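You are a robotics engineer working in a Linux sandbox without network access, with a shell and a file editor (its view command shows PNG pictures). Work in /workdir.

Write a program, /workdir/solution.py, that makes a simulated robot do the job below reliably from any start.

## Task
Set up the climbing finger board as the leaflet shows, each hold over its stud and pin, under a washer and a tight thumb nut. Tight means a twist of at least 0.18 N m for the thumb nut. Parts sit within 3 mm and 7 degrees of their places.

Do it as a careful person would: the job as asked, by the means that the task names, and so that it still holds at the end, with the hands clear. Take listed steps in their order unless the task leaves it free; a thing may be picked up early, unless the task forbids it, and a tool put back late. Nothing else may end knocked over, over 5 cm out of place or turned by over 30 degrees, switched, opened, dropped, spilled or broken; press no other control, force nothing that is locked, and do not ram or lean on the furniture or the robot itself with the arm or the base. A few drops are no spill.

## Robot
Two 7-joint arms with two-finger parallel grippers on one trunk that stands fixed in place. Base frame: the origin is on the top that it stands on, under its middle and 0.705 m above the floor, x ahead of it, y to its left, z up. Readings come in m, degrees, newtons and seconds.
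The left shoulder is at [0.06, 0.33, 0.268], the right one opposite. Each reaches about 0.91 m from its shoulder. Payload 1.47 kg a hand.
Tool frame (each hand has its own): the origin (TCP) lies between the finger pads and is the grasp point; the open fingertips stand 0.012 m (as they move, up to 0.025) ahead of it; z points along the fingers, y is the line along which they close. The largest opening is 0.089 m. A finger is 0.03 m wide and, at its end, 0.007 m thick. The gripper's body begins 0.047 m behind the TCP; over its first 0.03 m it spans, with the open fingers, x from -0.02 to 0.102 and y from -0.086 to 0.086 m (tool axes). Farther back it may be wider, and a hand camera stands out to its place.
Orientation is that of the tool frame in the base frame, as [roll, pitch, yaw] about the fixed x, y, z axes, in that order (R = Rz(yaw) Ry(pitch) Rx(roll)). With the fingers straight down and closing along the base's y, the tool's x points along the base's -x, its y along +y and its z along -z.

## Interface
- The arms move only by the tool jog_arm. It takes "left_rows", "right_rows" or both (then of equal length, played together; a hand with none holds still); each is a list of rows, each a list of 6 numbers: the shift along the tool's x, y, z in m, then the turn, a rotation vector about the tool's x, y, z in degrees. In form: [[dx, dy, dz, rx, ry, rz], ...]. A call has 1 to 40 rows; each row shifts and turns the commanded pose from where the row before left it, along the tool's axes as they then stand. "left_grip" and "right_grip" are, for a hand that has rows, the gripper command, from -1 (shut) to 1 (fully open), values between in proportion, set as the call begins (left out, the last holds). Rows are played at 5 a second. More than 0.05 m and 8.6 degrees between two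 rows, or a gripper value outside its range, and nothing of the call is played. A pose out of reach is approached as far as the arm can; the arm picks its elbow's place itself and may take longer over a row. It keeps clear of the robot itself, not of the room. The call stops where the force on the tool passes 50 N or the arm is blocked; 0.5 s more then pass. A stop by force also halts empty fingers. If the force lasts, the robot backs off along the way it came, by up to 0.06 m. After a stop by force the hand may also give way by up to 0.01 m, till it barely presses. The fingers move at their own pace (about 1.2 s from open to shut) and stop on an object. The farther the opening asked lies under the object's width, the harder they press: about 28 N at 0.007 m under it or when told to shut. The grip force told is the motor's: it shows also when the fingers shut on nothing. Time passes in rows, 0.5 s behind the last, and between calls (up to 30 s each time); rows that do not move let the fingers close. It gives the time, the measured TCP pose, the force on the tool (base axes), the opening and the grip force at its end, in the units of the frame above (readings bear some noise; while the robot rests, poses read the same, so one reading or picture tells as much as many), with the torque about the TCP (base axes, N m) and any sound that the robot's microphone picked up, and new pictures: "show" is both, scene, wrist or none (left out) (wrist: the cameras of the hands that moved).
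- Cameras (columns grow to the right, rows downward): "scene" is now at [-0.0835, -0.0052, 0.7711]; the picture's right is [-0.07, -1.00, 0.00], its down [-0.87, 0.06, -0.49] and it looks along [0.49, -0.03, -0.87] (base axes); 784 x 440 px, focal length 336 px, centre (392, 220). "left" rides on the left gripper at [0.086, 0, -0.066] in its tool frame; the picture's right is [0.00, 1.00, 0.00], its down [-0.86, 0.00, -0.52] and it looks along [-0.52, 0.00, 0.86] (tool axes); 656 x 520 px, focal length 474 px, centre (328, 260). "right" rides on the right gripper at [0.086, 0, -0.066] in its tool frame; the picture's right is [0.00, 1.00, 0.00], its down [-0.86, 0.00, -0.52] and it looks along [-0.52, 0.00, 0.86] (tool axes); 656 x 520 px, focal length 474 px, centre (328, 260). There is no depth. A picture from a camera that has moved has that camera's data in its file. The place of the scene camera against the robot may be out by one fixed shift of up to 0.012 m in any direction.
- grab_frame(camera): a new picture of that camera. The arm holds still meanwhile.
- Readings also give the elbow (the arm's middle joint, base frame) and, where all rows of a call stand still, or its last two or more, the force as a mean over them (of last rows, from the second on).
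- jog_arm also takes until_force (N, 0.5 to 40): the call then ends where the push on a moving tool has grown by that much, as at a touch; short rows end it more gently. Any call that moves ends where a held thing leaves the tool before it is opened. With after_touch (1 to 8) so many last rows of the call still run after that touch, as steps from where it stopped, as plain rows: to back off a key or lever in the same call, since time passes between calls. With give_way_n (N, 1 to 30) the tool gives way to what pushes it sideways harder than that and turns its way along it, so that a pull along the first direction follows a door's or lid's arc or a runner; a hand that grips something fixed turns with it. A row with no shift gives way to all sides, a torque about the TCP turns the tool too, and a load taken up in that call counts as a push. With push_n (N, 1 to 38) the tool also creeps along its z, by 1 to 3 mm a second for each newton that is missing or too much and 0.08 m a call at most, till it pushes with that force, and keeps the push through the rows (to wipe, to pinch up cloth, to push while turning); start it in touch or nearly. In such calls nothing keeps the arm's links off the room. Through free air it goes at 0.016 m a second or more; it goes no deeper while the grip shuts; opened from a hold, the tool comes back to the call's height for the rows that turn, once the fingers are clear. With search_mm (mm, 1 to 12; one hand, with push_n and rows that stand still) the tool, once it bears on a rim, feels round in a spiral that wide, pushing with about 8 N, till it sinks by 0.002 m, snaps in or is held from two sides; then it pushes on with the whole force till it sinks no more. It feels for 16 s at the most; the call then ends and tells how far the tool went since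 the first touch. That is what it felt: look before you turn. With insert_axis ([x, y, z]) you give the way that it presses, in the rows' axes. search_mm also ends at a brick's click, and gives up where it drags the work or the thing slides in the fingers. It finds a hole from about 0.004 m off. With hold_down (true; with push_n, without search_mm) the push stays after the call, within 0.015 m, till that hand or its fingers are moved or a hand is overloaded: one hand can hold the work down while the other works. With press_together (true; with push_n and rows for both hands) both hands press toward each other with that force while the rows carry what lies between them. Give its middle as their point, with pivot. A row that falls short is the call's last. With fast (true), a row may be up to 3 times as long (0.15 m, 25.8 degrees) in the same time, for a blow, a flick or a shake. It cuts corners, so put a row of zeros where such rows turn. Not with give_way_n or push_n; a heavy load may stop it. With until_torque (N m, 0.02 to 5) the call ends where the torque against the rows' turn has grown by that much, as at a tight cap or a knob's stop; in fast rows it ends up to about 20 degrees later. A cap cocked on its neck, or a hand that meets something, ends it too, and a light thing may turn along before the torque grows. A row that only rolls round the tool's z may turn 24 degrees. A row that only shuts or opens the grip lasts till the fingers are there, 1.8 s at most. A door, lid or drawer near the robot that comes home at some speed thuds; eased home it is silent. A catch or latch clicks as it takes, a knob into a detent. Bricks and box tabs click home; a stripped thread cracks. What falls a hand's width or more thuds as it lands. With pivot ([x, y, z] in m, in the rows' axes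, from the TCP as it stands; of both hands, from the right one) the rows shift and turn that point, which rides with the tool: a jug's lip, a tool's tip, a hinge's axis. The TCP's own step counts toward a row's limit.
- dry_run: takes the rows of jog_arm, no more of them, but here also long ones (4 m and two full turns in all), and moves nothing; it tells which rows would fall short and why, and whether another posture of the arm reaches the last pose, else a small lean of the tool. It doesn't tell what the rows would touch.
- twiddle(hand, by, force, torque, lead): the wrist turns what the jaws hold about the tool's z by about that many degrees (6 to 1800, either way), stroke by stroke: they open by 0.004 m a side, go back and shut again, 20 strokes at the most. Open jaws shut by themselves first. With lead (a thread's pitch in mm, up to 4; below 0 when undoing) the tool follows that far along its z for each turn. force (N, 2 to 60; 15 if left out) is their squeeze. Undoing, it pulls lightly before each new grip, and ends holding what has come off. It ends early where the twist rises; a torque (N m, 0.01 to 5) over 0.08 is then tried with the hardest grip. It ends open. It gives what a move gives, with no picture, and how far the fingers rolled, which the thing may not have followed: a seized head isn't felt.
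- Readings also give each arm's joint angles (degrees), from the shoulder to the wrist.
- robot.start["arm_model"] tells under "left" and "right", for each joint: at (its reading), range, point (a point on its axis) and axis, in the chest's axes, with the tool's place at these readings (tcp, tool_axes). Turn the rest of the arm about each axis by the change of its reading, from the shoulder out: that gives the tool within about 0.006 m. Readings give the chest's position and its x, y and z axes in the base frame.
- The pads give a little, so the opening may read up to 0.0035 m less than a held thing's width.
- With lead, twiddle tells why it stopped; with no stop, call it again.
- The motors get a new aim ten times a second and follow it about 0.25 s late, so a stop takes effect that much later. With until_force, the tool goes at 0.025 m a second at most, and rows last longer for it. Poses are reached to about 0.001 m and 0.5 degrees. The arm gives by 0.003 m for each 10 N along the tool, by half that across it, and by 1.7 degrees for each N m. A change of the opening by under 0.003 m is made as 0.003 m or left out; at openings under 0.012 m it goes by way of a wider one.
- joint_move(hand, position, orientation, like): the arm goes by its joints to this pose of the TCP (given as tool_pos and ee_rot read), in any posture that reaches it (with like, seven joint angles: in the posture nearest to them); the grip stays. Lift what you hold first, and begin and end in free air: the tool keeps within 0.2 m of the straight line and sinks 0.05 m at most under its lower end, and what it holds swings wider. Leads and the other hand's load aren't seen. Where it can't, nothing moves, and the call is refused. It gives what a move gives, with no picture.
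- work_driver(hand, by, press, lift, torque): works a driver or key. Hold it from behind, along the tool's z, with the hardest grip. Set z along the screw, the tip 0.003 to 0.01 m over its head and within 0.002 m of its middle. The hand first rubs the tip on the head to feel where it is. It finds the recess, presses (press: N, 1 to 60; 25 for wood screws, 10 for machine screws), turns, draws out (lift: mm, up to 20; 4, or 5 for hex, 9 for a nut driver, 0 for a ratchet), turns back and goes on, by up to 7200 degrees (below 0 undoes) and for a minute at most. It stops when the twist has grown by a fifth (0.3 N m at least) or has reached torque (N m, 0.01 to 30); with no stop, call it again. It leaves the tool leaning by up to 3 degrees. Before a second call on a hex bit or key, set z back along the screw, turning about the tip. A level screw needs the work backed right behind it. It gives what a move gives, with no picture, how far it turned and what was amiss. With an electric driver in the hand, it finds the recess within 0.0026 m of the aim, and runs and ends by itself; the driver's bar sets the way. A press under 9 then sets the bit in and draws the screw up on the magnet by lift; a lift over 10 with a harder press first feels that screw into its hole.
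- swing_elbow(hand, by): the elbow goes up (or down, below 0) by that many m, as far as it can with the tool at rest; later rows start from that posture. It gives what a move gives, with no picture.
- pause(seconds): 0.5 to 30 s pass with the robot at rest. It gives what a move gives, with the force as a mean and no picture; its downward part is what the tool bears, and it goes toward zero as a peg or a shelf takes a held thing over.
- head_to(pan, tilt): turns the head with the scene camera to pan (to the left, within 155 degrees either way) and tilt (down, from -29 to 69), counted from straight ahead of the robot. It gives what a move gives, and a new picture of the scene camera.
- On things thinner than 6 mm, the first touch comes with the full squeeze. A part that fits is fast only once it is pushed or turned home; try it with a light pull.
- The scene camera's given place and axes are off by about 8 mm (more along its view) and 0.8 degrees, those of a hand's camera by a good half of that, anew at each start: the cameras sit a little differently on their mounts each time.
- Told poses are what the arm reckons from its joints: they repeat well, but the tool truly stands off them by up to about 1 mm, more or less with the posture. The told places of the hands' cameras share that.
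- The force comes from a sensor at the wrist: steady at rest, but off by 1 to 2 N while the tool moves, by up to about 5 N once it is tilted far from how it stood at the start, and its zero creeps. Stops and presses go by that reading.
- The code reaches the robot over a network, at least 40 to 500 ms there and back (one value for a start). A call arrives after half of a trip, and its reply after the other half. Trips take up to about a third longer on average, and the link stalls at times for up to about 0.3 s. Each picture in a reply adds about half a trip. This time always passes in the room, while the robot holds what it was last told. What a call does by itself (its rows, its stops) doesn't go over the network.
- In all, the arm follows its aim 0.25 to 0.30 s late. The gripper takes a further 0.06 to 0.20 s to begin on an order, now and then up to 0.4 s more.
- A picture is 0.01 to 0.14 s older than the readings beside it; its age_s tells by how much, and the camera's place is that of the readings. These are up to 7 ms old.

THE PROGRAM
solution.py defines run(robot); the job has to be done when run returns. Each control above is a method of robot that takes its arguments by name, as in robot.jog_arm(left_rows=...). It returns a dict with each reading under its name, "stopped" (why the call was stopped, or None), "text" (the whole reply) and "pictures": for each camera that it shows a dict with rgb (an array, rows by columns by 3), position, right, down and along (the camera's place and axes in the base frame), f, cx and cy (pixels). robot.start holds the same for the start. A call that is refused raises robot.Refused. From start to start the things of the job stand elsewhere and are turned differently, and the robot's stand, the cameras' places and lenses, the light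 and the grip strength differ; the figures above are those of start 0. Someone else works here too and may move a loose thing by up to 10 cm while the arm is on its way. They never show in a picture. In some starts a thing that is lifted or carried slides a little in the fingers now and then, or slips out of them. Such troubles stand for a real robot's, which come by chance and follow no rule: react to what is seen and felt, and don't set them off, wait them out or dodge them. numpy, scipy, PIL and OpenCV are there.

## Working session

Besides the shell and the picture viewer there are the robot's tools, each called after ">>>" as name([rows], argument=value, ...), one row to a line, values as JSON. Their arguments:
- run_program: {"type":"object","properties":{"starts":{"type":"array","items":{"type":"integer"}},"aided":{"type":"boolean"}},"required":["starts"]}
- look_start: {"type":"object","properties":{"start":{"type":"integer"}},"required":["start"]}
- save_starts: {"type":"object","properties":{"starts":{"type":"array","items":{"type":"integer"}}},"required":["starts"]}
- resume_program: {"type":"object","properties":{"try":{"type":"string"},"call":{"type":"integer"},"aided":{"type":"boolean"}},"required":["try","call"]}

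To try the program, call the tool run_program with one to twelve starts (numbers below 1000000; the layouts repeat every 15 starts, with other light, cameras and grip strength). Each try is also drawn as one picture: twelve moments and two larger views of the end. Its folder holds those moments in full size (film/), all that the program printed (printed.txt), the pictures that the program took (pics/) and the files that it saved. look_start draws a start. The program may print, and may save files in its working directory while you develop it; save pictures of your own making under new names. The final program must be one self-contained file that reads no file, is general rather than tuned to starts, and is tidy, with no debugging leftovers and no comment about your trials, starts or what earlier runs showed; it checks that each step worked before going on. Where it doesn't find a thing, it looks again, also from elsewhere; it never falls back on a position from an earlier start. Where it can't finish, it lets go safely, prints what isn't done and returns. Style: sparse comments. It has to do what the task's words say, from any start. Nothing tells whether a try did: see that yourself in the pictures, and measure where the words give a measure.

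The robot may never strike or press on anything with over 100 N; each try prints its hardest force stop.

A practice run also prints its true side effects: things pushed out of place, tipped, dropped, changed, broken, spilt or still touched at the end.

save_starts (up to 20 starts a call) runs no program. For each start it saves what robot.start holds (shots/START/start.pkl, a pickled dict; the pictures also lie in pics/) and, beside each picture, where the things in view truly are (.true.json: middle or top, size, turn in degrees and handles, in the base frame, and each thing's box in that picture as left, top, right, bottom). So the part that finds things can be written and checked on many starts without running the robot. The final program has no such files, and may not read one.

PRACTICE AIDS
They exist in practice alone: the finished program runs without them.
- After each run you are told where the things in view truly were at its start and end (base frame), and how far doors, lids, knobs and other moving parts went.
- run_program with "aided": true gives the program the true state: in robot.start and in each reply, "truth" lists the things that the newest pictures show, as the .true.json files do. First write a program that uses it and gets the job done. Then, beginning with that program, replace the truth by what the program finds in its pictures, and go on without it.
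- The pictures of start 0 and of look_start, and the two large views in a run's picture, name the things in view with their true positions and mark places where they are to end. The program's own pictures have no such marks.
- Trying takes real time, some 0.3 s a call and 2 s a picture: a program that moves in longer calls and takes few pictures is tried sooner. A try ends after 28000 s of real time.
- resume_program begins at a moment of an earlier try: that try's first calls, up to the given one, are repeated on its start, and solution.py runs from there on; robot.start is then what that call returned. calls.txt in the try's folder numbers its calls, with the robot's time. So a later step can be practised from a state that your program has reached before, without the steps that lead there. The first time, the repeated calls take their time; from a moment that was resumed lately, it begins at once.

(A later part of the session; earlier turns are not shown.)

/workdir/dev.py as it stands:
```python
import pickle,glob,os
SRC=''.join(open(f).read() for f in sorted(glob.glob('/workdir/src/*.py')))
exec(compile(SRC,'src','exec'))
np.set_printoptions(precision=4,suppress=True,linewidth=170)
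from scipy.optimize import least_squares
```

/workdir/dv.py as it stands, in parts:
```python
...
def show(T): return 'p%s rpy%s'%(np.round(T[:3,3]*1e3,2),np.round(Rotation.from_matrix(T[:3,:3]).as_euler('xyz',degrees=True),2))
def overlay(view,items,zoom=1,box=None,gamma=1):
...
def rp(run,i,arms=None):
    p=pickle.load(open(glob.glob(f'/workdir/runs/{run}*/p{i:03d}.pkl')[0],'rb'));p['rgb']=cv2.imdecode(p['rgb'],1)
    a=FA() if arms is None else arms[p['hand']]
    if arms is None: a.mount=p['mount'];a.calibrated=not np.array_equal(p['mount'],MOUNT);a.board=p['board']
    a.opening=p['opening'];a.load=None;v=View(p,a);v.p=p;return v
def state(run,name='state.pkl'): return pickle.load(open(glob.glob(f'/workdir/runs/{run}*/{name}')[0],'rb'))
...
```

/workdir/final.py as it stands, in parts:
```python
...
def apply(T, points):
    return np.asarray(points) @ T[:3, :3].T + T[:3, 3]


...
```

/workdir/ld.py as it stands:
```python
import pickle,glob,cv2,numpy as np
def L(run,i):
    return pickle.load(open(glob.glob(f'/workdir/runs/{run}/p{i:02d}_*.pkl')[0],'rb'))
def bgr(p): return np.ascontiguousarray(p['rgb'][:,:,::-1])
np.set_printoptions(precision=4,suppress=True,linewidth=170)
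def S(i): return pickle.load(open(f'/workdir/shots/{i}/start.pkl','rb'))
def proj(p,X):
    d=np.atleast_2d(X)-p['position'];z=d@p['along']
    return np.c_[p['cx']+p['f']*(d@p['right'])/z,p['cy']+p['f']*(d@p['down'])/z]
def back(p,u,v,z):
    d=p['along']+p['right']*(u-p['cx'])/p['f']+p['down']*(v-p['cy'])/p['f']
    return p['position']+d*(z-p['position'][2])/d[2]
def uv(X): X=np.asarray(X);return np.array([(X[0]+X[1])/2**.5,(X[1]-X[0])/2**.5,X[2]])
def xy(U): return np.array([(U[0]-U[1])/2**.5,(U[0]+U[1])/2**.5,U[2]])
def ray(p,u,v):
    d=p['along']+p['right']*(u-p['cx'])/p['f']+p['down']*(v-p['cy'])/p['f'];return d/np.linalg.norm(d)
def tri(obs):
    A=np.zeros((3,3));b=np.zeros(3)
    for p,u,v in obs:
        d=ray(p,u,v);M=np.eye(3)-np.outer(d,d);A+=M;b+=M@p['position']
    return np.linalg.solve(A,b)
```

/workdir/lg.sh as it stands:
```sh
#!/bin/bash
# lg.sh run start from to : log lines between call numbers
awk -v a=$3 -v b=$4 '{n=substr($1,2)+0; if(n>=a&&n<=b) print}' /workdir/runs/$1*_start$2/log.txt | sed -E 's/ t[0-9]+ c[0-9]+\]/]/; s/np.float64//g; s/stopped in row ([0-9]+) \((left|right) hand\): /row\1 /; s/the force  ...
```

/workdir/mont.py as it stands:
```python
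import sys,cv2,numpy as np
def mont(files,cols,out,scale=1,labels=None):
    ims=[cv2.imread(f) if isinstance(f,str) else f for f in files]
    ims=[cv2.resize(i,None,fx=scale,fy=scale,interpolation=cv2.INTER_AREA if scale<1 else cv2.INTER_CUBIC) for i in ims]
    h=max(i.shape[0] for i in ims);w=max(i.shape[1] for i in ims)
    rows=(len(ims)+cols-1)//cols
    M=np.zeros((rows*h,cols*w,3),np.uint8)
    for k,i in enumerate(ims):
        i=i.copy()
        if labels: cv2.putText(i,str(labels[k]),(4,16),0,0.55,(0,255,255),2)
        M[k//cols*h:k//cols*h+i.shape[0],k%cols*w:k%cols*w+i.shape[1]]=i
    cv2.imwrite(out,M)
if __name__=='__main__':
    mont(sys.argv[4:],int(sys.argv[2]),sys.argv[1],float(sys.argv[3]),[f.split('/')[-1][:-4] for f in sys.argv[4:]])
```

View /workdir/start0/pics/000_scene.png

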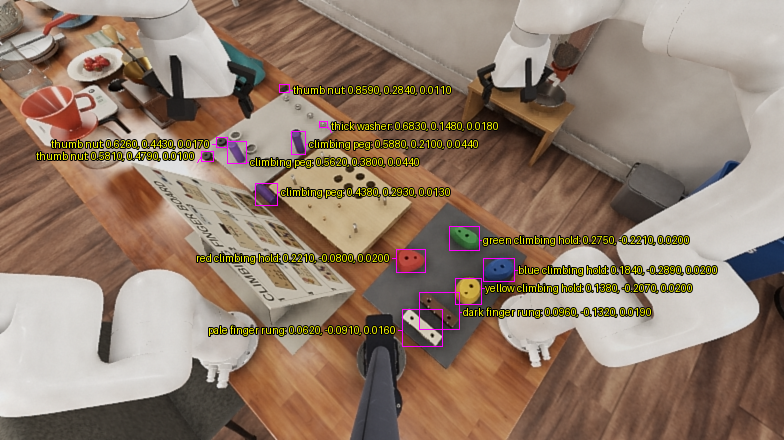

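```bash
cd /workdir && for s in 15 16 17 18 19 20 21 22 23 24; do echo "== $s"; grep -E "TROUBLE|SLIP|RECOVER" runs/016_start$s/log.txt | sed -E 's/ t[0-9]+ c[0-9]+\]/]/' | cut -c1-90 | awk '{k=$0; sub(/^\[[^]]*\] /,"",k); if(k==last){n++} else {if(n>0) printf " (x%d)", n+1; printf "\n%s",$0; n=0} last=k} END{if(n>0) printf " (x%d)", n+1; print ""}'; cat runs/016_start$s/printed.txt | tail -2 | cut -c1-200; done
```

```text
== 15

[66 p26] TROUBLE joint_move was refused: it found no way there; nothing moved
[79 p31] TROUBLE the dark rung is not where it was
[154 p49] TROUBLE joint_move was refused: it found no way there; nothing moved (x12)
Stopped: the blue hold could not be put in place. Not done: blue hold, yellow hold, green hold, washer, washer, washer, washer, thumb nut, thumb nut, thumb nut, thumb nut, peg, peg, peg.
== 16

[304 p84] TROUBLE the washer is not where it was
[418 p110] TROUBLE the thumb nut is not where it was
[496 p126] TROUBLE the thumb nut does not go home
[573 p143] TROUBLE the thumb nut has come off its stud
Stopped: the thumb nut could not be put in place. Not done: thumb nut, thumb nut, peg, peg, peg.
== 17

[302 p80] TROUBLE the washer does not go home
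[411 p102] TROUBLE the thumb nut does not go home (x12)
Stopped: the thumb nut could not be put in place. Not done: thumb nut, thumb nut, thumb nut, peg, peg, peg.
== 18

[353 p89] TROUBLE the thumb nut does not go home (x2)
[671 p177] TROUBLE the peg does not go home (x3)
== 19

[450 p111] TROUBLE the thumb nut does not go home
[526 p128] TROUBLE the thumb nut has come off its stud
[544 p135] TROUBLE the left arm fell short: stopped in row 12 (left hand): the arm was blo
[562 p140] TROUBLE the left arm fell short: stopped in row 14 (left hand): the arm was blo
[578 p145] TROUBLE the left arm fell short: stopped in row 10 (left hand): the arm was blo
[594 p150] TROUBLE the left arm fell short: None
[595 p150] RECOVER the left arm fell short: None
[639 p160] TROUBLE the thumb nut is not where it was (x3)
[687 p171] TROUBLE joint_move was refused: it found no way there; nothing moved
[703 p175] TROUBLE the thumb nut is not where it was
Stopped: the thumb nut could not be put in place. Not done: thumb nut, thumb nut, peg, peg, peg.
== 20

[137 p43] TROUBLE joint_move was refused: it found no way there; nothing moved
[315 p84] TROUBLE the washer does not go home
[472 p113] TROUBLE the thumb nut does not go home
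[494 p119] TROUBLE the thumb nut is not where it was
Stopped: no grasp reaches the thumb nut. Not done: thumb nut, peg, peg, peg.
== 21

[85 p32] TROUBLE the dark rung does not go home
[314 p85] TROUBLE the left arm fell short: stopped in row 13 (left hand): the arm was bloc
[325 p89] TROUBLE the left arm fell short: None
[326 p89] RECOVER the left arm fell short: None
[339 p94] TROUBLE the left arm fell short: stopped in row 7 (left hand): the arm was block
[496 p124] TROUBLE the thumb nut does not go home (x2)
[597 p148] TROUBLE the left arm fell short: None
[671 p165] TROUBLE the peg does not go home (x11)
[1242 p319] SLIP jog_arm stopped in row 11 (left hand): the held thing left the tool; the 
[1242 p319] TROUBLE the thumb nut slipped out of the fingers
Stopped: a yellow hold is nowhere to be seen. Not done: yellow hold, thumb nut.
== 22

[292 p77] TROUBLE the washer does not go home
[430 p106] TROUBLE the thumb nut is not where it was (x12)
Stopped: the thumb nut could not be put in place. Not done: thumb nut, thumb nut, peg, peg, peg.
== 23

[374 p110] TROUBLE the washer is not where it was
Stopped: a washer is nowhere to be seen. Not done: washer, thumb nut, thumb nut, thumb nut, thumb nut, peg, peg, peg.
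== 24

[108 p37] TROUBLE the pale rung does not go home
[111 p37] SLIP jog_arm stopped in row 1 (right hand): the held thing left the tool; the co
[111 p37] RECOVER the pale rung slipped out of the fingers
[294 p81] TROUBLE the washer is not where it was
Stopped: a washer is nowhere to be seen. Not done: washer, thumb nut, thumb nut, thumb nut, thumb nut, peg, peg, peg.
```

```bash
cd /workdir && ./lg.sh 016 22 395 480 190 | head -50
```

```text
[397 p103] seen_at thumb nut p[-1.3 0.2 0.6] r[0.5 -0.3 1.2] sc 0.73 h 0.96 seen 1.00
[402 p103] straddle [101.4 44.3 -88. 135.3 54.9 58.1 38.8] p[455.7 211.7 87.6] r[-179.9 -0.3 61.5]
[403 p103] left twiddle {'by': 600} | None | fingers rolled: 600.0 strokes: 5 F [-0.4 0.4 0.3] z86.1
[403 p103] turned 600 of 2160 [ 47.9 3.4 -30.8 139.7 1.5 37.4 16.8] rated 0.0 p[455.3 211.7 86.1] r[-179.2 -0.2 0.8]
[404 p103] left twiddle {'by': 600} | None | fingers rolled: 600.0 strokes: 5 F [-0.6 0.8 0. ] z84.2
[404 p103] turned 1200 of 2160 [ 22.9 3.1 -5.9 139.9 -0.4 37. -41.7] rated 0.0 p[455.3 211.5 84.2] r[-179.6 0.3 -58.9]
[405 p103] left twiddle {'by': 600} | None | fingers rolled: 600.0 strokes: 5 F [-0.4 0.5 0.3] z82.1
[405 p103] turned 1800 of 2160 [ 11.3 2.8 5.6 141.1 -1.6 35. -100.9] rated 0.1 p[454.7 211.8 82.1] r[-179.0 0.9 -119.1]
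[406 p103] left twiddle {'by': 600} | TIGHT | fingers rolled: 358.0 strokes: 4 stopped: ~ F [-0.4 1.1 0.4] z80.3
[406 p103] turned 2158 of 2160 [ 9.7 3.2 7.3 140.9 -2.3 35.1 -54.6] rated 0.1 p[454.5 211.6 80.3] r[-178.8 0.3 -73.4]
[421 p103] MEASURE 1 [('closed', (-0.05)), (0.2, 0.2), (1.2, 0.26), (2.3, 0.3), (3.3, 0.3), (4.2, 0.29), (5.4, 0.23), (7.3, 0.31), (9.3, 0.28), (11.4, 0.17), (13.4, 0.26), (15.5, 0.22), (17.
[426 p105] seen_at thumb nut p[-0.6 0.3 0.0] r[0.7 -1.4 13.1] sc 0.73 h 0.88 seen 1.00
[426 p105] STEP 12
[426 p105] PLAN thumb nut True left cost 3.1 p[727.2 425.6 32.4] r[178.8 0.1 -134.0] -> p[370.8 -31.6 89.1] r[180.0 50.0 -150.0] open 42
[430 p106] track thumb nut p[714.1 412.9 9.1] r[22.0 50.5 73.1] sc 0.49 h 0.49 seen 1.00 moved 1.0 turn 4.1
[430 p106] TROUBLE the thumb nut is not where it was
[436 p109] look_around [0.72 0.42 0.01] 3 [] 17
[436 p109] PLAN thumb nut True left cost 2.4 p[726.6 425.0 32.6] r[178.9 2.1 -134.5] -> p[370.8 -31.6 89.1] r[180.0 50.0 -150.0] open 42
[438 p110] track thumb nut p[714.2 412.8 8.4] r[21.0 50.1 71.3] sc 0.46 h 0.46 seen 1.00 moved 0.6 turn 5.3
[438 p110] TROUBLE the thumb nut is not where it was
[444 p113] look_around [0.72 0.42 0.01] 3 [] 17
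[444 p113] PLAN thumb nut True left cost 2.3 p[726.3 425.3 32.5] r[179.3 2.2 -134.2] -> p[370.8 -31.6 89.1] r[180.0 50.0 -150.0] open 42
[446 p114] track thumb nut p[714.4 412.9 8.1] r[20.3 50.4 70.9] sc 0.47 h 0.47 seen 1.00 moved 0.5 turn 5.5
[446 p114] TROUBLE the thumb nut is not where it was
[452 p117] look_around [0.72 0.42 0.01] 3 [] 17
[452 p117] PLAN thumb nut True left cost 2.3 p[726.4 425.3 32.6] r[179.1 2.4 -134.1] -> p[370.8 -31.6 89.1] r[180.0 50.0 -150.0] open 42
[454 p118] track thumb nut p[714.7 413.3 8.0] r[20.1 48.5 69.9] sc 0.36 h 0.36 seen 1.00 moved 0.6 turn 4.0
[454 p118] TROUBLE the thumb nut is not where it was
[460 p121] look_around [0.72 0.42 0.01] 3 [] 17
[460 p121] PLAN thumb nut True left cost 2.4 p[726.6 424.9 32.6] r[178.9 2.3 -134.3] -> p[370.8 -31.6 89.1] r[180.0 50.0 -150.0] open 42
[462 p122] track thumb nut p[714.4 413.2 8.6] r[20.0 48.8 70.3] sc 0.42 h 0.42 seen 1.00 moved 1.0 turn 4.1
[462 p122] TROUBLE the thumb nut is not where it was
[468 p125] look_around [0.72 0.42 0.01] 3 [] 17
[468 p125] PLAN thumb nut True left cost 2.4 p[726.7 424.7 32.6] r[178.6 2.5 -134.8] -> p[370.8 -31.6 89.1] r[180.0 50.0 -150.0] open 42
[470 p126] track thumb nut p[715.0 413.5 8.4] r[19.3 46.9 72.1] sc 0.37 h 0.37 seen 1.00 moved 1.1 turn 3.6
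[470 p126] TROUBLE the thumb nut is not where it was
[476 p129] look_around [0.72 0.42 0.01] 3 [] 17
[476 p129] PLAN thumb nut True left cost 2.4 p[726.6 425.0 32.6] r[178.6 2.4 -134.1] -> p[370.8 -31.6 89.1] r[180.0 50.0 -150.0] open 42
[478 p130] track thumb nut p[714.4 412.8 9.0] r[19.8 47.4 72.4] sc 0.43 h 0.43 seen 1.00 moved 1.5 turn 3.5
[478 p130] TROUBLE the thumb nut is not where it was
```

```bash
cd /workdir && ./lg.sh 016 18 600 800 170 | grep -v TOUCH | head -90
```

```text
[602 p155] seen_at peg p[-0.3 0.0 2.4] r[-0.3 -0.0 0.0] sc 0.93 h 0.93 seen 0.70
[608 p158] look_around [0.44 0.07 0.04] 3 [] 17
[608 p158] PLAN peg True left cost 0.3 p[438.3 68.8 76.4] r[180.0 0.0 151.8] -> p[438.7 68.9 74.4] r[180.0 -0.0 150.0] open 39
[610 p159] track peg p[438.0 68.8 6.3] r[0.0 0.0 -36.4] sc 0.85 h 0.85 seen 0.70 moved 0.8 turn 8.2
[612 p160] track peg p[438.1 68.7 6.2] r[0.0 -0.0 -32.0] sc 0.86 h 0.86 seen 0.69 moved 0.1 turn 4.4
[614 p160] closed 24.7 of 25.0 F [ 1. 1.6 -0.1] p[-0.0 0.2 0.1] r[0.0 0.1 0.4]
[619 p161] in hand peg [-1.09 -0.68 -0.14] [-0.55 -0.77 -0.03] sc 0.77 h 0.77 seen 0.51 open 24.7
[619 p161] in hand peg [-1. -0.69 -0.28] [-0.55 -0.86 -0.02] sc 0.77 h 0.77 seen 0.51 open 24.7
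[621 p161] left 2.8 of 22.0 F [0. 1.1 0.1] T [-0.09 -0.02 0.01] off p[0.3 0.1 2.8] r[-0.2 0.1 0.0]
[623 p162] in hand peg [0.02 0.08 0.03] [ 0.17 -0.4 -0.04] sc 0.72 h 0.72 seen 0.22 open 24.7
[623 p162] in hand peg [-0.26 0.19 1.52] [-0.04 4.22 0.03] sc 0.73 h 0.73 seen 0.22 open 24.7
[625 p162] left 2.5 of 22.0 F [0. 0.8 0.1] T [-0.12 0.03 0. ] off p[0.2 -0.3 2.5] r[-0.0 0.0 0.1]
[627 p163] in hand peg [ 0.12 -0.41 -0.05] [ 0.06 0.88 -0.01] sc 0.74 h 0.74 seen 0.22 open 24.7
[627 p163] in hand peg [-1.51 -0.41 2.41] [0.19 5.54 0.02] sc 0.73 h 0.73 seen 0.23 open 24.7
[629 p163] left 2.5 of 22.0 F [0.1 1.2 0.4] T [-0.12 0.01 -0.01] off p[-0.2 -0.0 2.5] r[-0.1 0.2 0.1]
[634 p165] seen_at peg p[-0.0 0.8 2.3] r[0.5 -0.0 -0.2] sc 0.85 h 0.85 seen 0.68
[641 p168] seen_at peg p[0.2 0.5 2.3] r[-0.2 -0.1 0.4] sc 0.92 h 0.92 seen 0.71
[647 p171] look_around [0.44 0.07 0.04] 3 [] 17
[647 p171] PLAN peg True left cost 0.3 p[438.4 69.5 76.7] r[180.0 0.0 151.0] -> p[438.7 68.9 74.4] r[180.0 -0.0 150.0] open 39
[649 p172] track peg p[438.2 69.5 6.1] r[0.0 -0.0 -24.5] sc 0.88 h 0.88 seen 0.69 moved 0.3 turn 4.6
[651 p173] track peg p[438.2 69.4 6.4] r[0.0 -0.0 -20.9] sc 0.84 h 0.84 seen 0.70 moved 0.3 turn 3.6
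[653 p173] closed 24.7 of 25.0 F [-0.1 0.6 -0.5] p[-0.5 0.4 -0.0] r[0.0 0.0 0.4]
[658 p174] in hand peg [-0.1 -0.75 0.11] [-0.3 -0.82 0.01] sc 0.74 h 0.74 seen 0.52 open 24.7
[658 p174] in hand peg [-1.06 -0.81 1.13] [-0.43 -0.01 -0.04] sc 0.76 h 0.76 seen 0.52 open 24.7
[660 p174] left 2.7 of 22.0 F [0.1 0.9 0.4] T [-0.07 0.03 0. ] off p[-0.1 -0.1 2.7] r[-0.1 -0.1 -0.5]
[662 p175] in hand peg [-0.23 0.06 0.02] [-0.12 -0.29 -0.02] sc 0.74 h 0.74 seen 0.22 open 24.7
[662 p175] in hand peg [-0.65 0.15 1.56] [-0.2 4.14 0.01] sc 0.74 h 0.74 seen 0.23 open 24.7
[664 p175] left 2.8 of 22.0 F [ 0.2 1.2 -0.2] T [-0.13 0.02 0. ] off p[0.1 0.1 2.8] r[0.1 0.3 -0.4]
[666 p176] in hand peg [ 0.28 -0.22 0.05] [ 0.04 -0.06 0.01] sc 0.75 h 0.75 seen 0.23 open 24.7
[666 p176] in hand peg [ 0.14 -0.25 0.15] [ 0.01 -0.1 -0. ] sc 0.75 h 0.75 seen 0.23 open 24.7
[668 p176] left 2.9 of 22.0 F [ 0. 1. -0.1] T [-0.1 0.02 0. ] off p[0.0 -0.5 2.9] r[0.0 0.2 -0.5]
[670 p177] in hand peg [-0.06 -0.03 0.01] [ 0.06 -0.06 -0.01] sc 0.73 h 0.73 seen 0.22 open 24.7
[670 p177] in hand peg [-1.85 0.01 2.76] [0.31 5. 0. ] sc 0.71 h 0.71 seen 0.23 open 24.7
[671 p177] TROUBLE the peg does not go home
[676 p178] in hand peg [ 0.32 0.12 -0.17] [ 0.02 -0.71 0.1 ] sc 1.00 h 1.00 seen 0.50 open 24.7
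[676 p178] in hand peg [ 0.46 0.12 -0.32] [ 0.01 -0.85 0.09] sc 1.00 h 1.00 seen 0.50 open 24.7
[689 p181] look_around [ 0.25 -0.08 0.04] 3 [] 17
[689 p181] PLAN peg True right cost 0.6 p[245.9 -83.3 80.3] r[180.0 -0.0 -118.7] -> p[439.1 69.5 75.0] r[-180.0 -0.0 -120.0] open 39
[691 p182] track peg p[246.1 -83.0 7.9] r[0.0 0.0 -28.8] sc 1.00 h 1.00 seen 1.00 moved 1.5 turn 0.1
[693 p183] track peg p[246.3 -82.8 7.6] r[0.0 0.0 -22.8] sc 1.00 h 1.00 seen 1.00 moved 0.4 turn 6.0
[695 p183] closed 24.7 of 25.0 F [ 0.9 -0.7 -0.1] p[0.1 -0.5 0.6] r[0.1 0.2 -0.3]
[700 p184] in hand peg [-1.39 -0.07 -1.08] [-0.41 -0.17 0.07] sc 0.97 h 0.97 seen 0.56 open 24.7
[700 p184] in hand peg [-0.72 -0.07 -1.68] [-0.43 -0.79 -0.02] sc 0.97 h 0.97 seen 0.55 open 24.7
[702 p184] left 1.5 of 22.0 F [0.8 1. 0.7] T [ 0.11 0.17 -0.02] off p[-0.8 0.5 1.5] r[0.2 0.1 -0.5]
[707 p186] seen_at peg p[-0.3 1.2 1.1] r[0.1 0.0 0.4] sc 0.99 h 0.99 seen 0.68
[707 p186] STEP 15
[708 p186] PLAN peg True left cost 0.8 p[657.2 344.7 80.0] r[180.0 0.0 -171.4] -> p[442.6 8.1 74.3] r[180.0 -0.0 180.0] open 39
[711 p187] track peg p[658.2 345.4 8.8] r[0.0 -0.0 6.1] sc 1.00 h 1.00 seen 1.00 moved 1.3 turn 2.5
[713 p188] track peg p[658.4 345.3 8.4] r[0.0 -0.0 3.5] sc 1.00 h 1.00 seen 1.00 moved 0.4 turn 2.6
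[715 p188] closed 24.7 of 25.0 F [0.1 0.8 0.1] p[-0.4 -0.9 0.8] r[-0.1 -0.4 -0.0]
[720 p189] in hand peg [-0.5 -0.56 -0.41] [-0.39 2.52 -0.03] sc 0.47 h 0.47 seen 0.52 open 24.7
[720 p189] in hand peg [-1.92 -0.77 -0.16] [-0.05 -0.4 -0.01] sc 0.50 h 0.50 seen 0.52 open 24.7
[722 p189] left 17.7 of 22.1 F [ 0.7 1.1 -0.1] T [-0.07 -0.05 -0.01] off p[0.8 -0.3 17.7] r[-0.1 0.1 -0.4]
[724 p190] in hand peg [-0.88 -0.44 -0.34] [-0.25 1.91 0.01] sc 0.41 h 0.41 seen 0.50 open 24.7
[724 p190] in hand peg [-7.94 -0.31 6.41] [ 0.26 9. -0.01] sc 0.59 h 0.59 seen 0.38 open 24.7
[726 p190] left 16.7 of 22.1 F [0.1 1. 0.4] T [-0.1 -0.01 -0.01] off p[-0.3 0.1 16.7] r[0.2 0.2 -0.4]
[728 p191] in hand peg [-0.4 -0.02 -0.06] [-0.12 -1.26 0.01] sc 0.30 h 0.30 seen 0.57 open 24.7
[728 p191] in hand peg [-7.81 0.15 6.16] [0.31 3.19 0.03] sc 0.50 h 0.50 seen 0.45 open 24.7
[730 p191] left 16.9 of 22.1 F [0. 0.9 0.5] T [-0.08 0.01 -0.02] off p[0.5 -0.5 16.9] r[-0.2 -0.3 -0.4]
[732 p192] in hand peg [-0.57 -0.05 -0.06] [-0.15 -1.47 0.01] sc 0.29 h 0.29 seen 0.58 open 24.7
[732 p192] in hand peg [-8.64 0. 6.35] [ 0.32 1.37 -0.01] sc 0.46 h 0.46 seen 0.44 open 24.7
[733 p192] TROUBLE the peg does not go home
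[737 p193] in hand peg [ 0.57 0.01 -0.13] [-0.31 1.17 0.04] sc 0.54 h 0.54 seen 0.58 open 24.7
[737 p193] in hand peg [ 7.74 -0.18 -7.12] [-0.69 -7.43 -0.23] sc 0.99 h 0.99 seen 0.52 open 24.7
[754 p196] look_around [ 0.25 -0.08 0.04] 3 [] 17
[754 p196] PLAN peg True right cost 0.8 p[243.5 -83.3 80.3] r[180.0 -0.0 153.8] -> p[443.4 8.7 75.0] r[-180.0 0.0 150.0] open 39
[756 p197] track peg p[244.3 -83.5 7.9] r[0.0 -0.0 3.6] sc 1.00 h 1.00 seen 1.00 moved 1.8 turn 0.2
[758 p198] track peg p[244.7 -83.7 7.4] r[0.0 -0.0 0.6] sc 0.99 h 0.99 seen 1.00 moved 0.6 turn 3.1
[760 p198] closed 24.7 of 25.0 F [ 0.9 -0.4 0.1] p[0.4 0.5 0.5] r[0.0 0.2 -0.3]
[765 p199] in hand peg [-0.76 -0.09 -0.86] [0.21 0.11 0.01] sc 0.79 h 0.79 seen 0.56 open 24.7
[765 p199] in hand peg [ 0.17 -0.11 -1.69] [ 0.22 -0.76 0.06] sc 0.79 h 0.79 seen 0.56 open 24.7
[767 p199] left 17.2 of 22.0 F [ 0.8 -0.4 -0.3] T [ 0.02 0.16 -0.02] off p[-0.1 0.9 17.2] r[0.2 -0.2 -0.0]
[769 p200] in hand peg [ 0.35 0.01 -0.09] [-0.06 -0.12 0. ] sc 0.66 h 0.66 seen 0.56 open 24.7
[769 p200] in hand peg [-5.17 0.37 3.96] [-0.93 2.7 -0.02] sc 0.76 h 0.76 seen 0.42 open 24.7
[771 p200] left 14.4 of 22.0 F [ 2.5 -0.7 -1.1] T [ 0.04 -0.01 -0.02] off p[1.3 -0.5 14.4] r[-0.1 -0.0 0.3]
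[773 p201] in hand peg [-0.28 0.01 -0.2 ] [-0.27 -1.27 0.01] sc 0.68 h 0.68 seen 0.42 open 24.7
[773 p201] in hand peg [-0.76 0.11 -0.31] [-0.45 -3.23 -0.03] sc 0.70 h 0.70 seen 0.42 open 24.7
[775 p201] left 3.7 of 22.0 F [ 1.7 -0.8 0.4] T [ 0.03 0.12 -0.03] off p[0.7 -0.2 3.7] r[0.3 0.2 0.2]
[777 p202] in hand peg [-0.18 0. -0.03] [-0.02 -1.98 -0.02] sc 0.58 h 0.58 seen 0.31 open 24.7
[777 p202] in hand peg [ 1.24 -0.09 -1.31] [ 0.16 -3.61 -0.01] sc 0.59 h 0.59 seen 0.31 open 24.7
[778 p202] TROUBLE the peg does not go home
[782 p203] in hand peg [ 1.84 -0.25 -1.77] [ 0.94 -3.25 0.07] sc 0.93 h 0.93 seen 0.60 open 24.7
[782 p203] in hand peg [ 4.12 -0.29 -3.82] [ 0.84 -5.1 0.19] sc 1.00 h 1.00 seen 0.55 open 24.7
[794 p206] look_around [ 0.24 -0.08 0.04] 3 [] 17
[794 p206] PLAN peg True right cost 0.7 p[241.5 -82.4 80.3] r[180.0 -0.0 -175.9] -> p[443.4 8.7 75.0] r[-180.0 -0.0 180.0] open 39
[796 p207] track peg p[242.3 -82.0 7.7] r[0.0 -0.0 4.4] sc 1.00 h 1.00 seen 1.00 moved 1.9 turn 0.2
[798 p208] track peg p[242.7 -82.2 7.3] r[0.0 -0.0 6.0] sc 0.99 h 0.99 seen 1.00 moved 0.6 turn 1.6
[800 p208] closed 24.7 of 25.0 F [ 0.6 -0.6 0.2] p[-0.0 0.1 1.0] r[0.3 -0.2 0.3]
```

```bash
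cd /workdir && cat > t2.py <<'E'
from dv import *
ims=[]
for i in (105,106,107,108,109,113):
    v=rp('016_start22',i)
    T=[T for n,T in v.p['parts'] if n=='thumb nut' and np.linalg.norm(T[:2,3]-(0.716,0.415))<0.02][0]
    ims.append(overlay(v,[],4,(apply(T,NUT.middle),120,110),0.6))
    ims.append(overlay(v,[(NUT,T)],4,(apply(T,NUT.middle),120,110),0.6))
mont(ims,4,'v/a.png',.9,list(range(12)))
E
python t2.py; ls runs/016_start22/ | grep -v pkl
```

```text
calls.txt
film
film.png
log.txt
pics
printed.txt
solution.py
```

View /workdir/v/a.png

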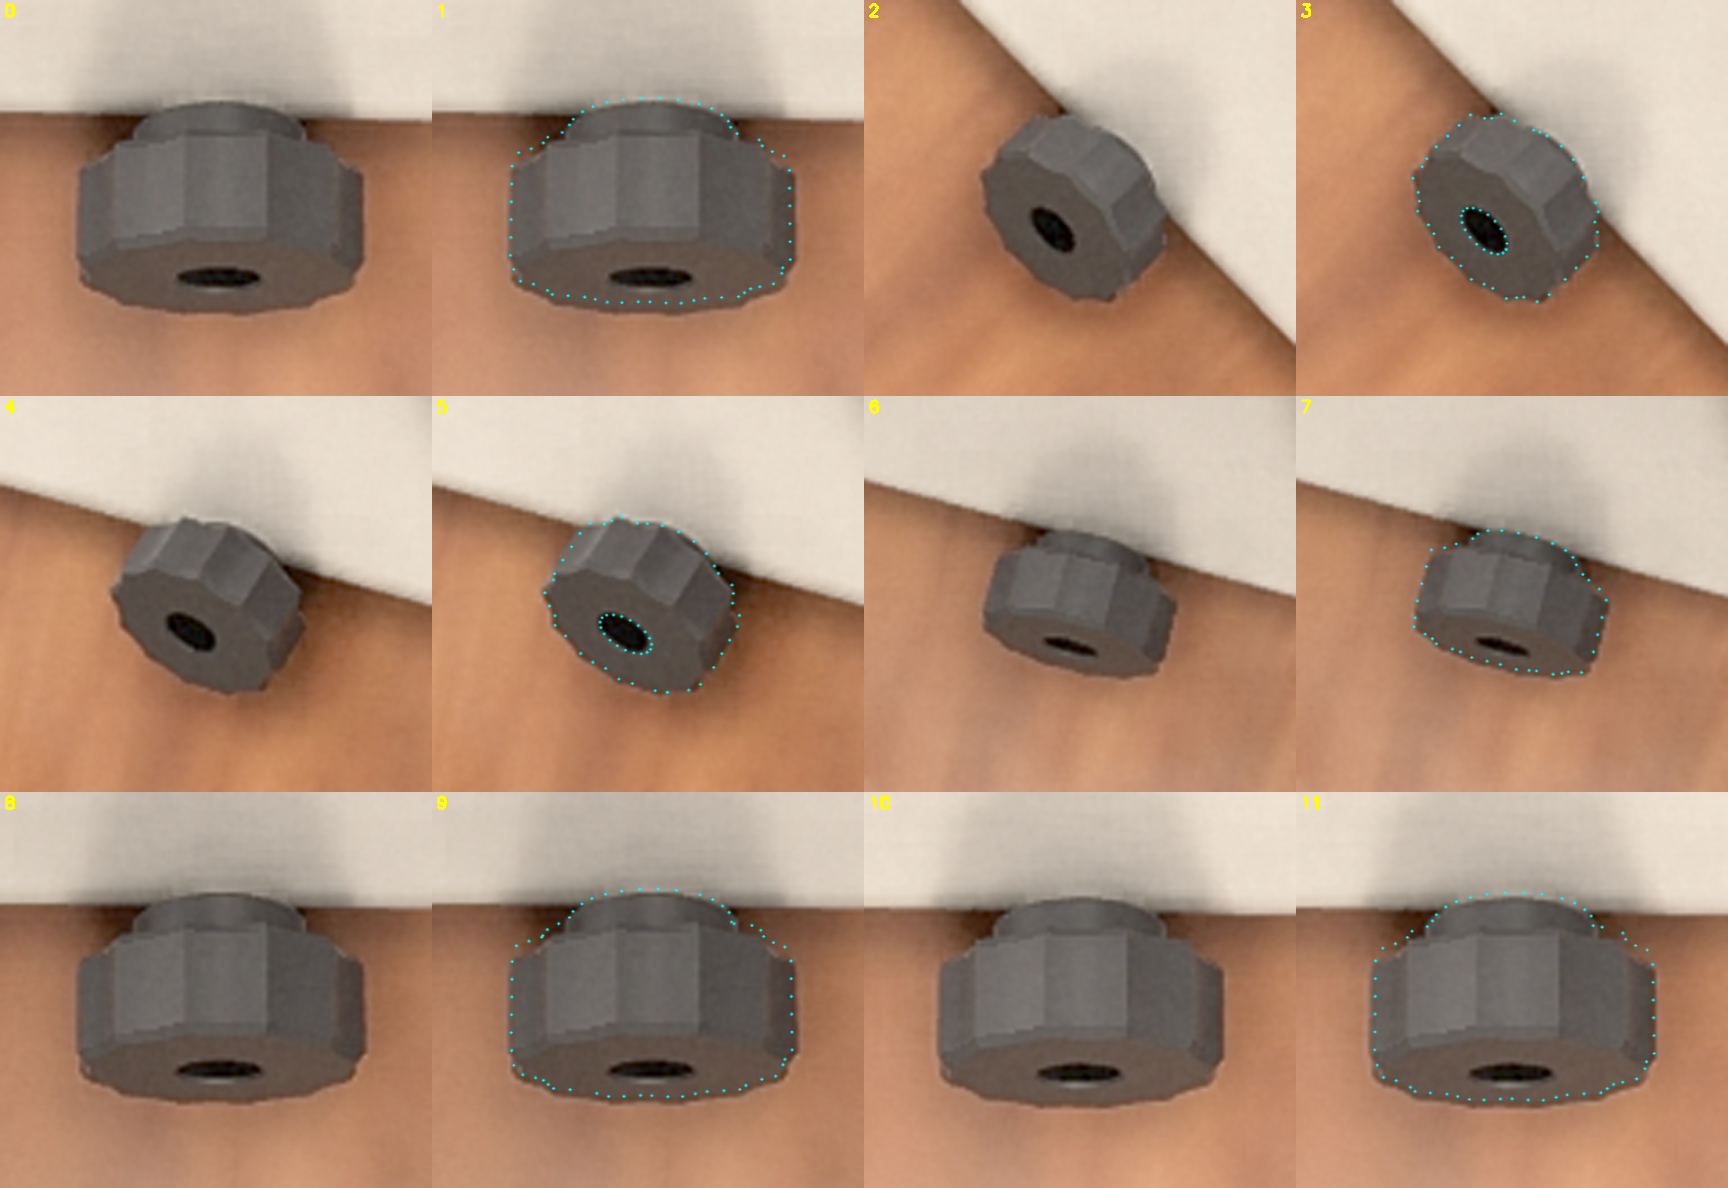

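```bash
cd /workdir && ./lg.sh 016 20 445 600 190 | grep -v TOUCH | tail -32; echo; ./lg.sh 016 24 90 125 190 | head -30
```

```text
[467 p112] in hand thumb nut [-0.76 -0.12 1.35] [-0.8 4.23 0. ] sc 0.57 h 0.57 seen 0.68 open 28.9
[469 p112] left 5.7 of 6.4 F [0.3 0.4 0.8] T [-0.06 0.15 0.03] off p[-0.2 -0.2 5.7] r[-0.0 0.3 -0.4]
[471 p113] in hand thumb nut [-0.21 -0.35 0.13] [ 0.02 -0.5 0.01] sc 0.51 h 0.51 seen 0.66 open 28.9
[471 p113] in hand thumb nut [-1.94 -0.5 3.62] [-1.07 6.43 0.16] sc 0.55 h 0.55 seen 0.69 open 28.9
[472 p113] TROUBLE the thumb nut does not go home
[476 p114] in hand thumb nut [-0.23 0.02 0.02] [-0.22 4.53 0.22] sc 0.60 h 0.60 seen 0.68 open 28.9
[476 p114] in hand thumb nut [-0.97 -0.06 1.02] [-0.31 4.28 0.09] sc 0.62 h 0.62 seen 0.67 open 28.9
[490 p117] look_around [ 0.26 -0.07 0.02] 3 [] 17
[490 p117] PLAN thumb nut True right cost 0.8 p[262.0 -68.0 37.5] r[180.0 -0.0 150.8] -> p[377.1 -26.9 87.8] r[-180.0 0.0 150.0] open 42
[492 p118] track thumb nut p[260.8 -67.2 10.7] r[-0.0 0.0 -75.0] sc 0.91 h 0.99 seen 1.00 moved 2.0 turn 0.8
[494 p119] track thumb nut p[260.7 -67.1 10.9] r[-0.0 0.0 -75.0] sc 0.39 h 0.42 seen 1.00 moved 0.3 turn 0.0
[494 p119] TROUBLE the thumb nut is not where it was
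[502 p122] look_around [ 0.26 -0.07 0.02] 3 [] 17
[502 p122] PLAN thumb nut True right cost 1.0 p[166.3 -63.4 37.5] r[-180.0 -0.0 178.4] -> p[377.1 -26.9 87.8] r[-180.0 0.0 -180.0] open 42
[504 p123] track thumb nut p[165.3 -63.6 10.4] r[-0.0 0.0 -135.9] sc 0.90 h 0.99 seen 1.00 moved 1.6 turn 0.7
[506 p124] track thumb nut p[165.5 -63.6 9.9] r[-0.0 0.0 -136.1] sc 0.84 h 0.92 seen 1.00 moved 0.6 turn 0.2
[508 p124] closed 29.2 of 28.4 F [-1. -0.6 0.5] p[-0.1 0.1 0.3] r[0.1 0.2 -0.0]
[513 p125] in hand thumb nut [-1.06 -0.28 0.74] [-0.62 -0.47 -0.06] sc 0.73 h 0.72 seen 0.72 open 29.2
[513 p125] in hand thumb nut [-3.54 -0.36 3.09] [-0.67 -2.71 -0.06] sc 0.85 h 0.95 seen 0.72 open 29.2
[515 p125] left -2.3 of 6.5 F [ 1.9 0.8 -0.3] T [ 0.1 -0.12 0. ] off p[-1.5 0.3 -2.3] r[-0.1 0.2 -0.1]
[519 p127] seen_at thumb nut p[-0.3 1.4 -0.2] r[0.1 -0.1 0.1] sc 0.80 h 0.94 seen 1.00
[521 p127] straddle [144.5 -61.8 -90. 128.3 -67. 73.1 -90.6] p[376.9 -26.7 87.8] r[-179.8 -0.1 179.8]
[522 p127] right twiddle {'by': 600} | None | fingers rolled: 600.0 strokes: 4 F [-0.4 -0.4 0. ] z86.1
[522 p127] turned 600 of 2160 [ 156.4 -19.5 -112.2 133. -26.5 42.7 123.1] rated 0.3 p[376.4 -25.3 86.1] r[179.8 0.3 -59.9]
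[523 p127] right twiddle {'by': 600} | None | fingers rolled: 600.0 strokes: 5 F [-0.9 -0.4 0.2] z84.8
[523 p127] turned 1200 of 2160 [145.9 -42.6 -97.8 130.1 -52.6 57. 21.6] rated 0.0 p[376.4 -25.7 84.8] r[-179.6 0.1 59.5]
[524 p127] right twiddle {'by': 600} | None | fingers rolled: 600.0 strokes: 5 F [-1.3 -0.3 -0.2] z82.8
[524 p127] turned 1800 of 2160 [ 149.9 -28.9 -105. 132.1 -38.6 46.7 72.3] rated 0.0 p[376.8 -25.7 82.8] r[-179.3 0.5 -0.8]
[525 p127] right twiddle {'by': 600} | TIGHT | fingers rolled: 469.0 strokes: 8 stopped: ~ F [-1.5 -0.6 0.2] z78.2
[525 p127] turned 2269 of 2160 [146.4 -41.9 -99.2 130.7 -52.7 55.3 25.1] rated 0.0 p[376.0 -26.6 78.2] r[-179.6 -0.1 55.9]
[529 p129] seen_at thumb nut p[0.8 1.7 0.6] r[0.8 1.1 11.0] sc 0.68 h 0.89 seen 1.00
[529 p129] STEP 13

[95 p34] in hand pale rung [-1.07 0.45 2.86] [ 0.04 3.35 -0.42] sc 0.68 h 0.91 seen 0.58 open 24.1
[95 p34] in hand pale rung [-2. 0.4 3.63] [ 0.08 3. -0.35] sc 0.66 h 0.92 seen 0.59 open 24.1
[97 p34] right jog_arm {'until_force': 6} | row7 TOUCH | ~ F [-0.5 -1.1 0.2] z63.4
[97 p34] left 8.9 of 12.0 F [-0.5 -1.1 0.2] T [ 0.1 -0.09 0.02] off p[-0.8 -0.4 8.9] r[0.3 0.4 -0.1]
[99 p35] in hand pale rung [-1.38 0.34 0.9 ] [-0.04 -0.51 -0.07] sc 0.66 h 0.85 seen 0.59 open 24.1
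[99 p35] in hand pale rung [-1.91 0.4 1.29] [-0.24 -0.73 -0.15] sc 0.65 h 0.82 seen 0.59 open 24.1
[101 p35] right jog_arm {'until_force': 6} | row4 TOUCH | ~ F [-0.5 -1.1 0.5] z65.4
[101 p35] left 9.7 of 12.0 F [-0.5 -1.1 0.5] T [ 0.09 -0.05 -0.01] off p[-0.6 -0.2 9.7] r[0.2 0.4 -0.1]
[103 p36] in hand pale rung [ 0.51 -0.34 0.16] [-0.48 -0.27 -0.05] sc 0.64 h 0.77 seen 0.58 open 24.1
[103 p36] in hand pale rung [-4.99 -0.64 4.37] [-0.62 -1.96 0.39] sc 0.61 h 0.90 seen 0.62 open 24.1
[105 p36] right jog_arm {'until_force': 6} | row5 TOUCH | ~ F [-0.7 -1.2 0.4] z64.3
[105 p36] left 8.0 of 12.0 F [-0.7 -1.2 0.4] T [ 0.11 -0.07 -0.01] off p[-0.8 -0.2 8.0] r[0.1 0.0 0.1]
[107 p37] in hand pale rung [-0.61 0.14 -0.49] [ 0.04 -0.91 0.05] sc 0.63 h 0.75 seen 0.58 open 24.1
[107 p37] in hand pale rung [-0.67 0.14 -0.45] [ 0.01 -0.93 0.05] sc 0.62 h 0.75 seen 0.58 open 24.1
[108 p37] TROUBLE the pale rung does not go home
[111 p37] SLIP jog_arm row1 the held thing left the tool
[111 p37] RECOVER the pale rung slipped out of the fingers
[120 p40] look_around [ 0.13 -0.08 0.03] 3 [] 17
[120 p40] PLAN pale rung True right cost 2.3 p[133.1 -81.8 37.2] r[-180.0 -0.0 44.5] -> p[397.4 111.7 54.1] r[180.0 -0.0 45.0] open 38
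[122 p41] track pale rung p[133.8 -81.7 8.5] r[-0.0 -0.0 44.4] sc 0.96 h 1.00 seen 1.00 moved 1.0 turn 0.1
[124 p42] track pale rung p[133.6 -81.9 8.6] r[-0.0 0.0 44.5] sc 0.94 h 1.00 seen 1.00 moved 0.3 turn 0.0
```

```bash
cd /workdir && cat > t2.py <<'E'
from dv import *
for s in range(15,25):
    d=state(f'016_start{s}')
    print(s,'boards',[show(a[1]) for a in d['arms']],'mount',[np.round((a[0][:3,3]-MOUNT[:3,3])*1e3,1) for a in d['arms']])
d=state('016_start20')
for (n,T,pl),db in zip(d['parts'],d['doubted']):
    if not pl: print(n,show(T),db)
E
python t2.py; for s in 15 16 17 18 19 20 21 22 23 24; do echo "== $s"; awk '/PLAN/{h=($0~/ left /)?"L":"R"; f=1} /in hand/&&f{f=0; sub(/^\[[^]]*\] in hand /,""); split($0,a,"["); printf "%s %s[%s | ", h, substr(a[1],1,3), a[2]} END{print ""}' runs/016_start$s/log.txt | sed -E 's/ +/ /g; s/(\.[0-9])[0-9]/\1/g' | cut -c1-520; done
```

```text
15 boards ['p[415.69  94.12  -0.03] rpy[-0.02 -0.02 44.96]', 'p[415.57  93.64   0.72] rpy[-0.04 -0.02 45.04]'] mount [array([-0.4, -1. , -4.9]), array([-3.4,  2.3, -2. ])]
16 boards ['p[415.63  92.04   0.04] rpy[-0.05  0.03 45.17]', 'p[416.81  92.8    0.61] rpy[-0.04  0.02 45.1 ]'] mount [array([ 5.7,  2.9, -1.5]), array([-2.9,  0.5,  2. ])]
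17 boards ['p[416.55  92.31   0.12] rpy[-0.06 -0.   45.01]', 'p[417.27  94.25   0.15] rpy[-0.08 -0.02 44.97]'] mount [array([ 4.9, -1.2, -5.7]), array([0.2, 5.9, 4.4])]
18 boards ['p[415.08  93.5    0.07] rpy[-0.02  0.03 45.01]', 'p[414.72  93.1   -0.49] rpy[ 0.04 -0.02 44.74]'] mount [array([-1.5, -0.2,  3.9]), array([  4.7,  -3.5, -11.5])]
19 boards ['p[415.09  92.93   0.03] rpy[-0.01  0.03 45.04]', 'p[417.57  92.88   1.42] rpy[-0.05  0.02 44.89]'] mount [array([ 4. ,  3.3, -2.5]), array([ 8.8,  2.4, -6. ])]
20 boards ['p[415.41  93.21   0.02] rpy[-0.02  0.01 44.96]', 'p[415.72  92.02   0.51] rpy[-0.01  0.03 45.03]'] mount [array([-0.9,  4.4, -0.8]), array([-4.4,  2.4, -0.5])]
21 boards ['p[415.44  93.75  -0.47] rpy[-0.    0.04 44.85]', 'p[415.76  93.92   0.46] rpy[-0.05  0.02 44.96]'] mount [array([-5.4, -2.1, -2.6]), array([0.7, 0.5, 6. ])]
22 boards ['p[414.93  93.34   0.07] rpy[-0.   -0.   45.06]', 'p[415.56  92.36   0.23] rpy[ 0.   -0.02 44.99]'] mount [array([ 3.5,  1.2, -9.7]), array([-4.8, -6.8,  7.3])]
23 boards ['p[415.98  92.95  -0.14] rpy[-0.03  0.   44.97]', 'p[417.12  91.75   1.23] rpy[-0.05  0.01 44.89]'] mount [array([-1.7, -0. , -3.6]), array([-0.5,  6.7, -5. ])]
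24 boards ['p[415.8   93.28   0.22] rpy[-0.02 -0.02 45.05]', 'p[417.26  93.18  -0.01] rpy[-0.04 -0.03 44.99]'] mount [array([-2.2,  1.3, -7.2]), array([ 6.9, -2.7, -7. ])]
thumb nut p[877.04 266.31   0.  ] rpy[0.   0.   4.98] False
peg p[634.71 439.6    9.18] rpy[-0.    0.    1.37] False
peg p[556.14 355.49   9.43] rpy[-0.    0.    4.65] False
peg p[709.67 411.38   8.7 ] rpy[ 0.   -0.   -7.31] False
== 15
R dar[0.0 0.2 0.4] | R pal[-1.0 0.0 0.7 ] | R red[ 0.3 -0.1 -0.4] | 
== 16
R dar[ 0.7 -0.2 0.0] | R pal[ 0.3 -0.3 -0.0] | R red[-0.1 -0.0 -0.2] | R blu[ 1.6 -0.4 0.1] | R yel[2.4 0.2 1.0] | R gre[ 4.5 0.1 -0.1] | L was[-0.1 -0.3 -0.6] | L was[ 1.0 -0.6 0.7] | L was[-0.2 -0.6 -0.4] | L thu[-0.0 -0.5 0.5] | L peg[ 1.2 0.7 -0.3] | L was[ 0.1 0.4 -0.1] | R thu[-0.6 -0.1 -0.1] | L thu[0.5 0.1 0.7 ] | L thu[2.2 0.1 1.1] | R thu[-1.1 -0.2 0.2] | R thu[ 0.1 -0.1 0.2] | R thu[ 0.8 -0.2 0.6] | R thu[ 0.8 -0.2 1.3] | R thu[-0.8 0.0 0.2] | R thu[ 0.7 -0.4 0.5] | R thu[-1.0 -0.2 0.1] | R thu[ 0.3 -0.1
== 17
R dar[0.1 0.6 0.7] | R pal[-0.0 0.3 -0.3] | R red[-0.3 0.2 0.9] | R blu[-0.7 -0.6 -0.4] | R yel[-0.5 -0.2 -0.4] | R gre[ 0.3 -0.1 -0.5 ] | L was[ 0.0 -1.5 -0.8] | L was[ 0.3 -0.3 -0.1] | L was[ 0.9 -1.3 -0.4] | L was[-0.2 -0.8 -0.1] | R was[-0.3 -0.4 -0.2] | L thu[-1.0 -0.1 0.5] | L thu[-1.4 -1.1 0.1] | L thu[ 0.7 -1.5 0.6] | L thu[-1.2 -1.1 0.8] | L thu[-0.4 -1.1 0.8] | L thu[-0.3 -1.1 0.8] | L thu[-1.0 -1.4 0.6] | L thu[-0.5 -1.1 0.4] | L thu[-0.2 -1.1 0.8] | L thu[-1.3 -1.2 0.6] | L thu[-0.7 -1.0 0.8] | L thu[-0
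== 18
R dar[-0.4 0.1 0.0] | R pal[-1.0 0.1 1.2] | R red[ 0.2 -0.3 1.2] | R blu[ 0.3 -0.2 0.0] | R yel[-1. 0.5 1.0] | R gre[ 0.6 -0.2 0.0] | L was[-0.3 0.8 -0.4] | L was[ 0.3 0.9 -0.5] | L was[ 1.5 1. -0.4] | L was[-0.4 0.4 0.1] | L thu[-0.7 0.2 0.3] | L thu[0.9 1.0 0.8 ] | R thu[-0.4 -0.4 0.6] | R thu[-1.1 -0.2 0.5] | L thu[0.9 0.6 0.6 ] | L thu[ 0.8 0.1 -0.2 ] | L peg[-0.6 -0.5 -0.4] | L peg[-0.1 -0.4 -0. ] | L peg[-1.0 -0.6 -0.1] | L peg[-0.1 -0.7 0.1] | R peg[-1.3 -0.0 -1.0] | L peg[-0.5 -0.5 -0.4] | R peg[-0.7 -0.0 -
== 19
R dar[-0.4 -0.2 0.8] | R pal[-0.2 -0.2 0.3] | R red[ 0.6 -0.5 0.3] | R blu[2.0 0.3 1.5] | R yel[ 0.5 0.1 -0.2] | R gre[-0.6 0.5 -0.3] | L was[-0.0 -1.0 -0.2] | L was[ 1.8 -0.2 0.5] | L was[ 0.5 -0.5 -0.2] | L was[-1.1 0.1 0.0] | L was[-0.2 0.1 -0.2] | L thu[-0.8 0.2 0.7] | L thu[-0.1 -0.9 0.4] | L thu[-0.1 0.2 0.3] | R thu[-0.4 0.3 0.2] | L thu[ 0.5 -0.7 0.6] | 
== 20
R dar[-0.3 -0. 0.1] | R pal[-0.2 -0.2 0.7] | R red[-0.4 -0.8 -0.0] | R blu[-0.4 -0.4 -0.7] | R blu[0.7 0.3 0.7] | R yel[0.3 0.2 1.2 ] | R gre[-0.1 0.5 -0.4] | L was[ 0.2 1.2 -0.1] | L was[-0.5 1.1 -0.0] | L was[ 0.6 0.8 -0.2] | L was[0.1 0.6 0.3] | R was[ 0.5 -0.4 -0.2] | L thu[ 1.0 -0.6 1.1] | L thu[-0.3 0.9 0.1] | L thu[ 0.9 -0.7 0.3] | R thu[-1.0 -0.2 0.7] | 
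== 21
R dar[-0.4 -0.7 -0.1] | R dar[ 0.1 -0.4 0.4] | R pal[-0.6 -0.2 0.7 ] | R red[ 0.6 -0.5 -0.5] | R blu[-0.9 -0.3 -0.4] | R yel[ 0.3 -0.4 0.7] | R gre[ 1.0 -0.5 0.3] | L was[-0.6 -0.7 0.0] | L was[ 0.2 -0.8 -0.4] | L was[ 0.1 -0.8 -0.7] | L was[ 2.7 -0.5 -0.3] | L thu[-0.0 -0.7 0.7] | L thu[-1.4 -0.4 0.7] | L thu[-0.9 -0.8 1.0] | R thu[ 0.0 -0.6 0.3] | R thu[-0.9 -0.3 -0.2] | L thu[ 1.3 -0.2 0.2] | R thu[-0.7 -0.8 1.1] | L peg[-0.0 0.0 0.0] | R peg[ 0.1 -0.1 0.0] | R peg[-0.1 -0.1 -0.1] | R peg[-0.1 0.0 -0.2] | R peg[
== 22
R dar[ 0.4 0.1 -0.5] | R pal[-0.5 -0.3 -0.2] | R red[ 0.0 -0.2 0.5] | R blu[ 0.0 -0.5 -0.2] | R yel[0.4 0.2 0.2 ] | R gre[-0.1 0.4 0.2] | L was[ 0.5 0.5 -0.6 ] | L was[0.8 0.3 0.6] | L was[ 0.0 1.0 -1.2 ] | L was[-0.9 0.7 -0.2] | L was[-0.0 1.1 -0.3] | L thu[0.5 0.9 0.4] | L thu[-0.4 -0.7 0.5 ] | 
== 23
R dar[ 0.5 -0.5 0.0] | R pal[-0.1 -0.1 0.1] | R red[-0.5 -1.0 0.6] | R blu[-0.1 0.4 -0.0] | R yel[-0.1 0.2 0.0] | R gre[-0.4 0.5 -0.2] | L was[ 0.1 -0.7 -0.8] | L was[-1.0 -0.3 -0.3] | L was[ 0.8 -0.5 -0.5] | L was[-1.9 0.0 -0.0] | L peg[-0.1 0.9 -0.4 ] | 
== 24
R dar[0.5 0.1 0.2] | R pal[-1.0 0.4 2.8] | R pal[-1.2 0.0 0.0] | R red[0.1 0.4 0.5] | R blu[-0.5 0.2 0.4] | R yel[1.0 0.3 0.8] | R gre[ 0.0 0.3 -0.5 ] | L was[ 0.2 -0.2 0.1] | L was[ 0.3 -0.3 0.0] | L was[ 1.1 -0.7 -0.2] | L was[-0.3 0.3 0.1 ] | 
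```

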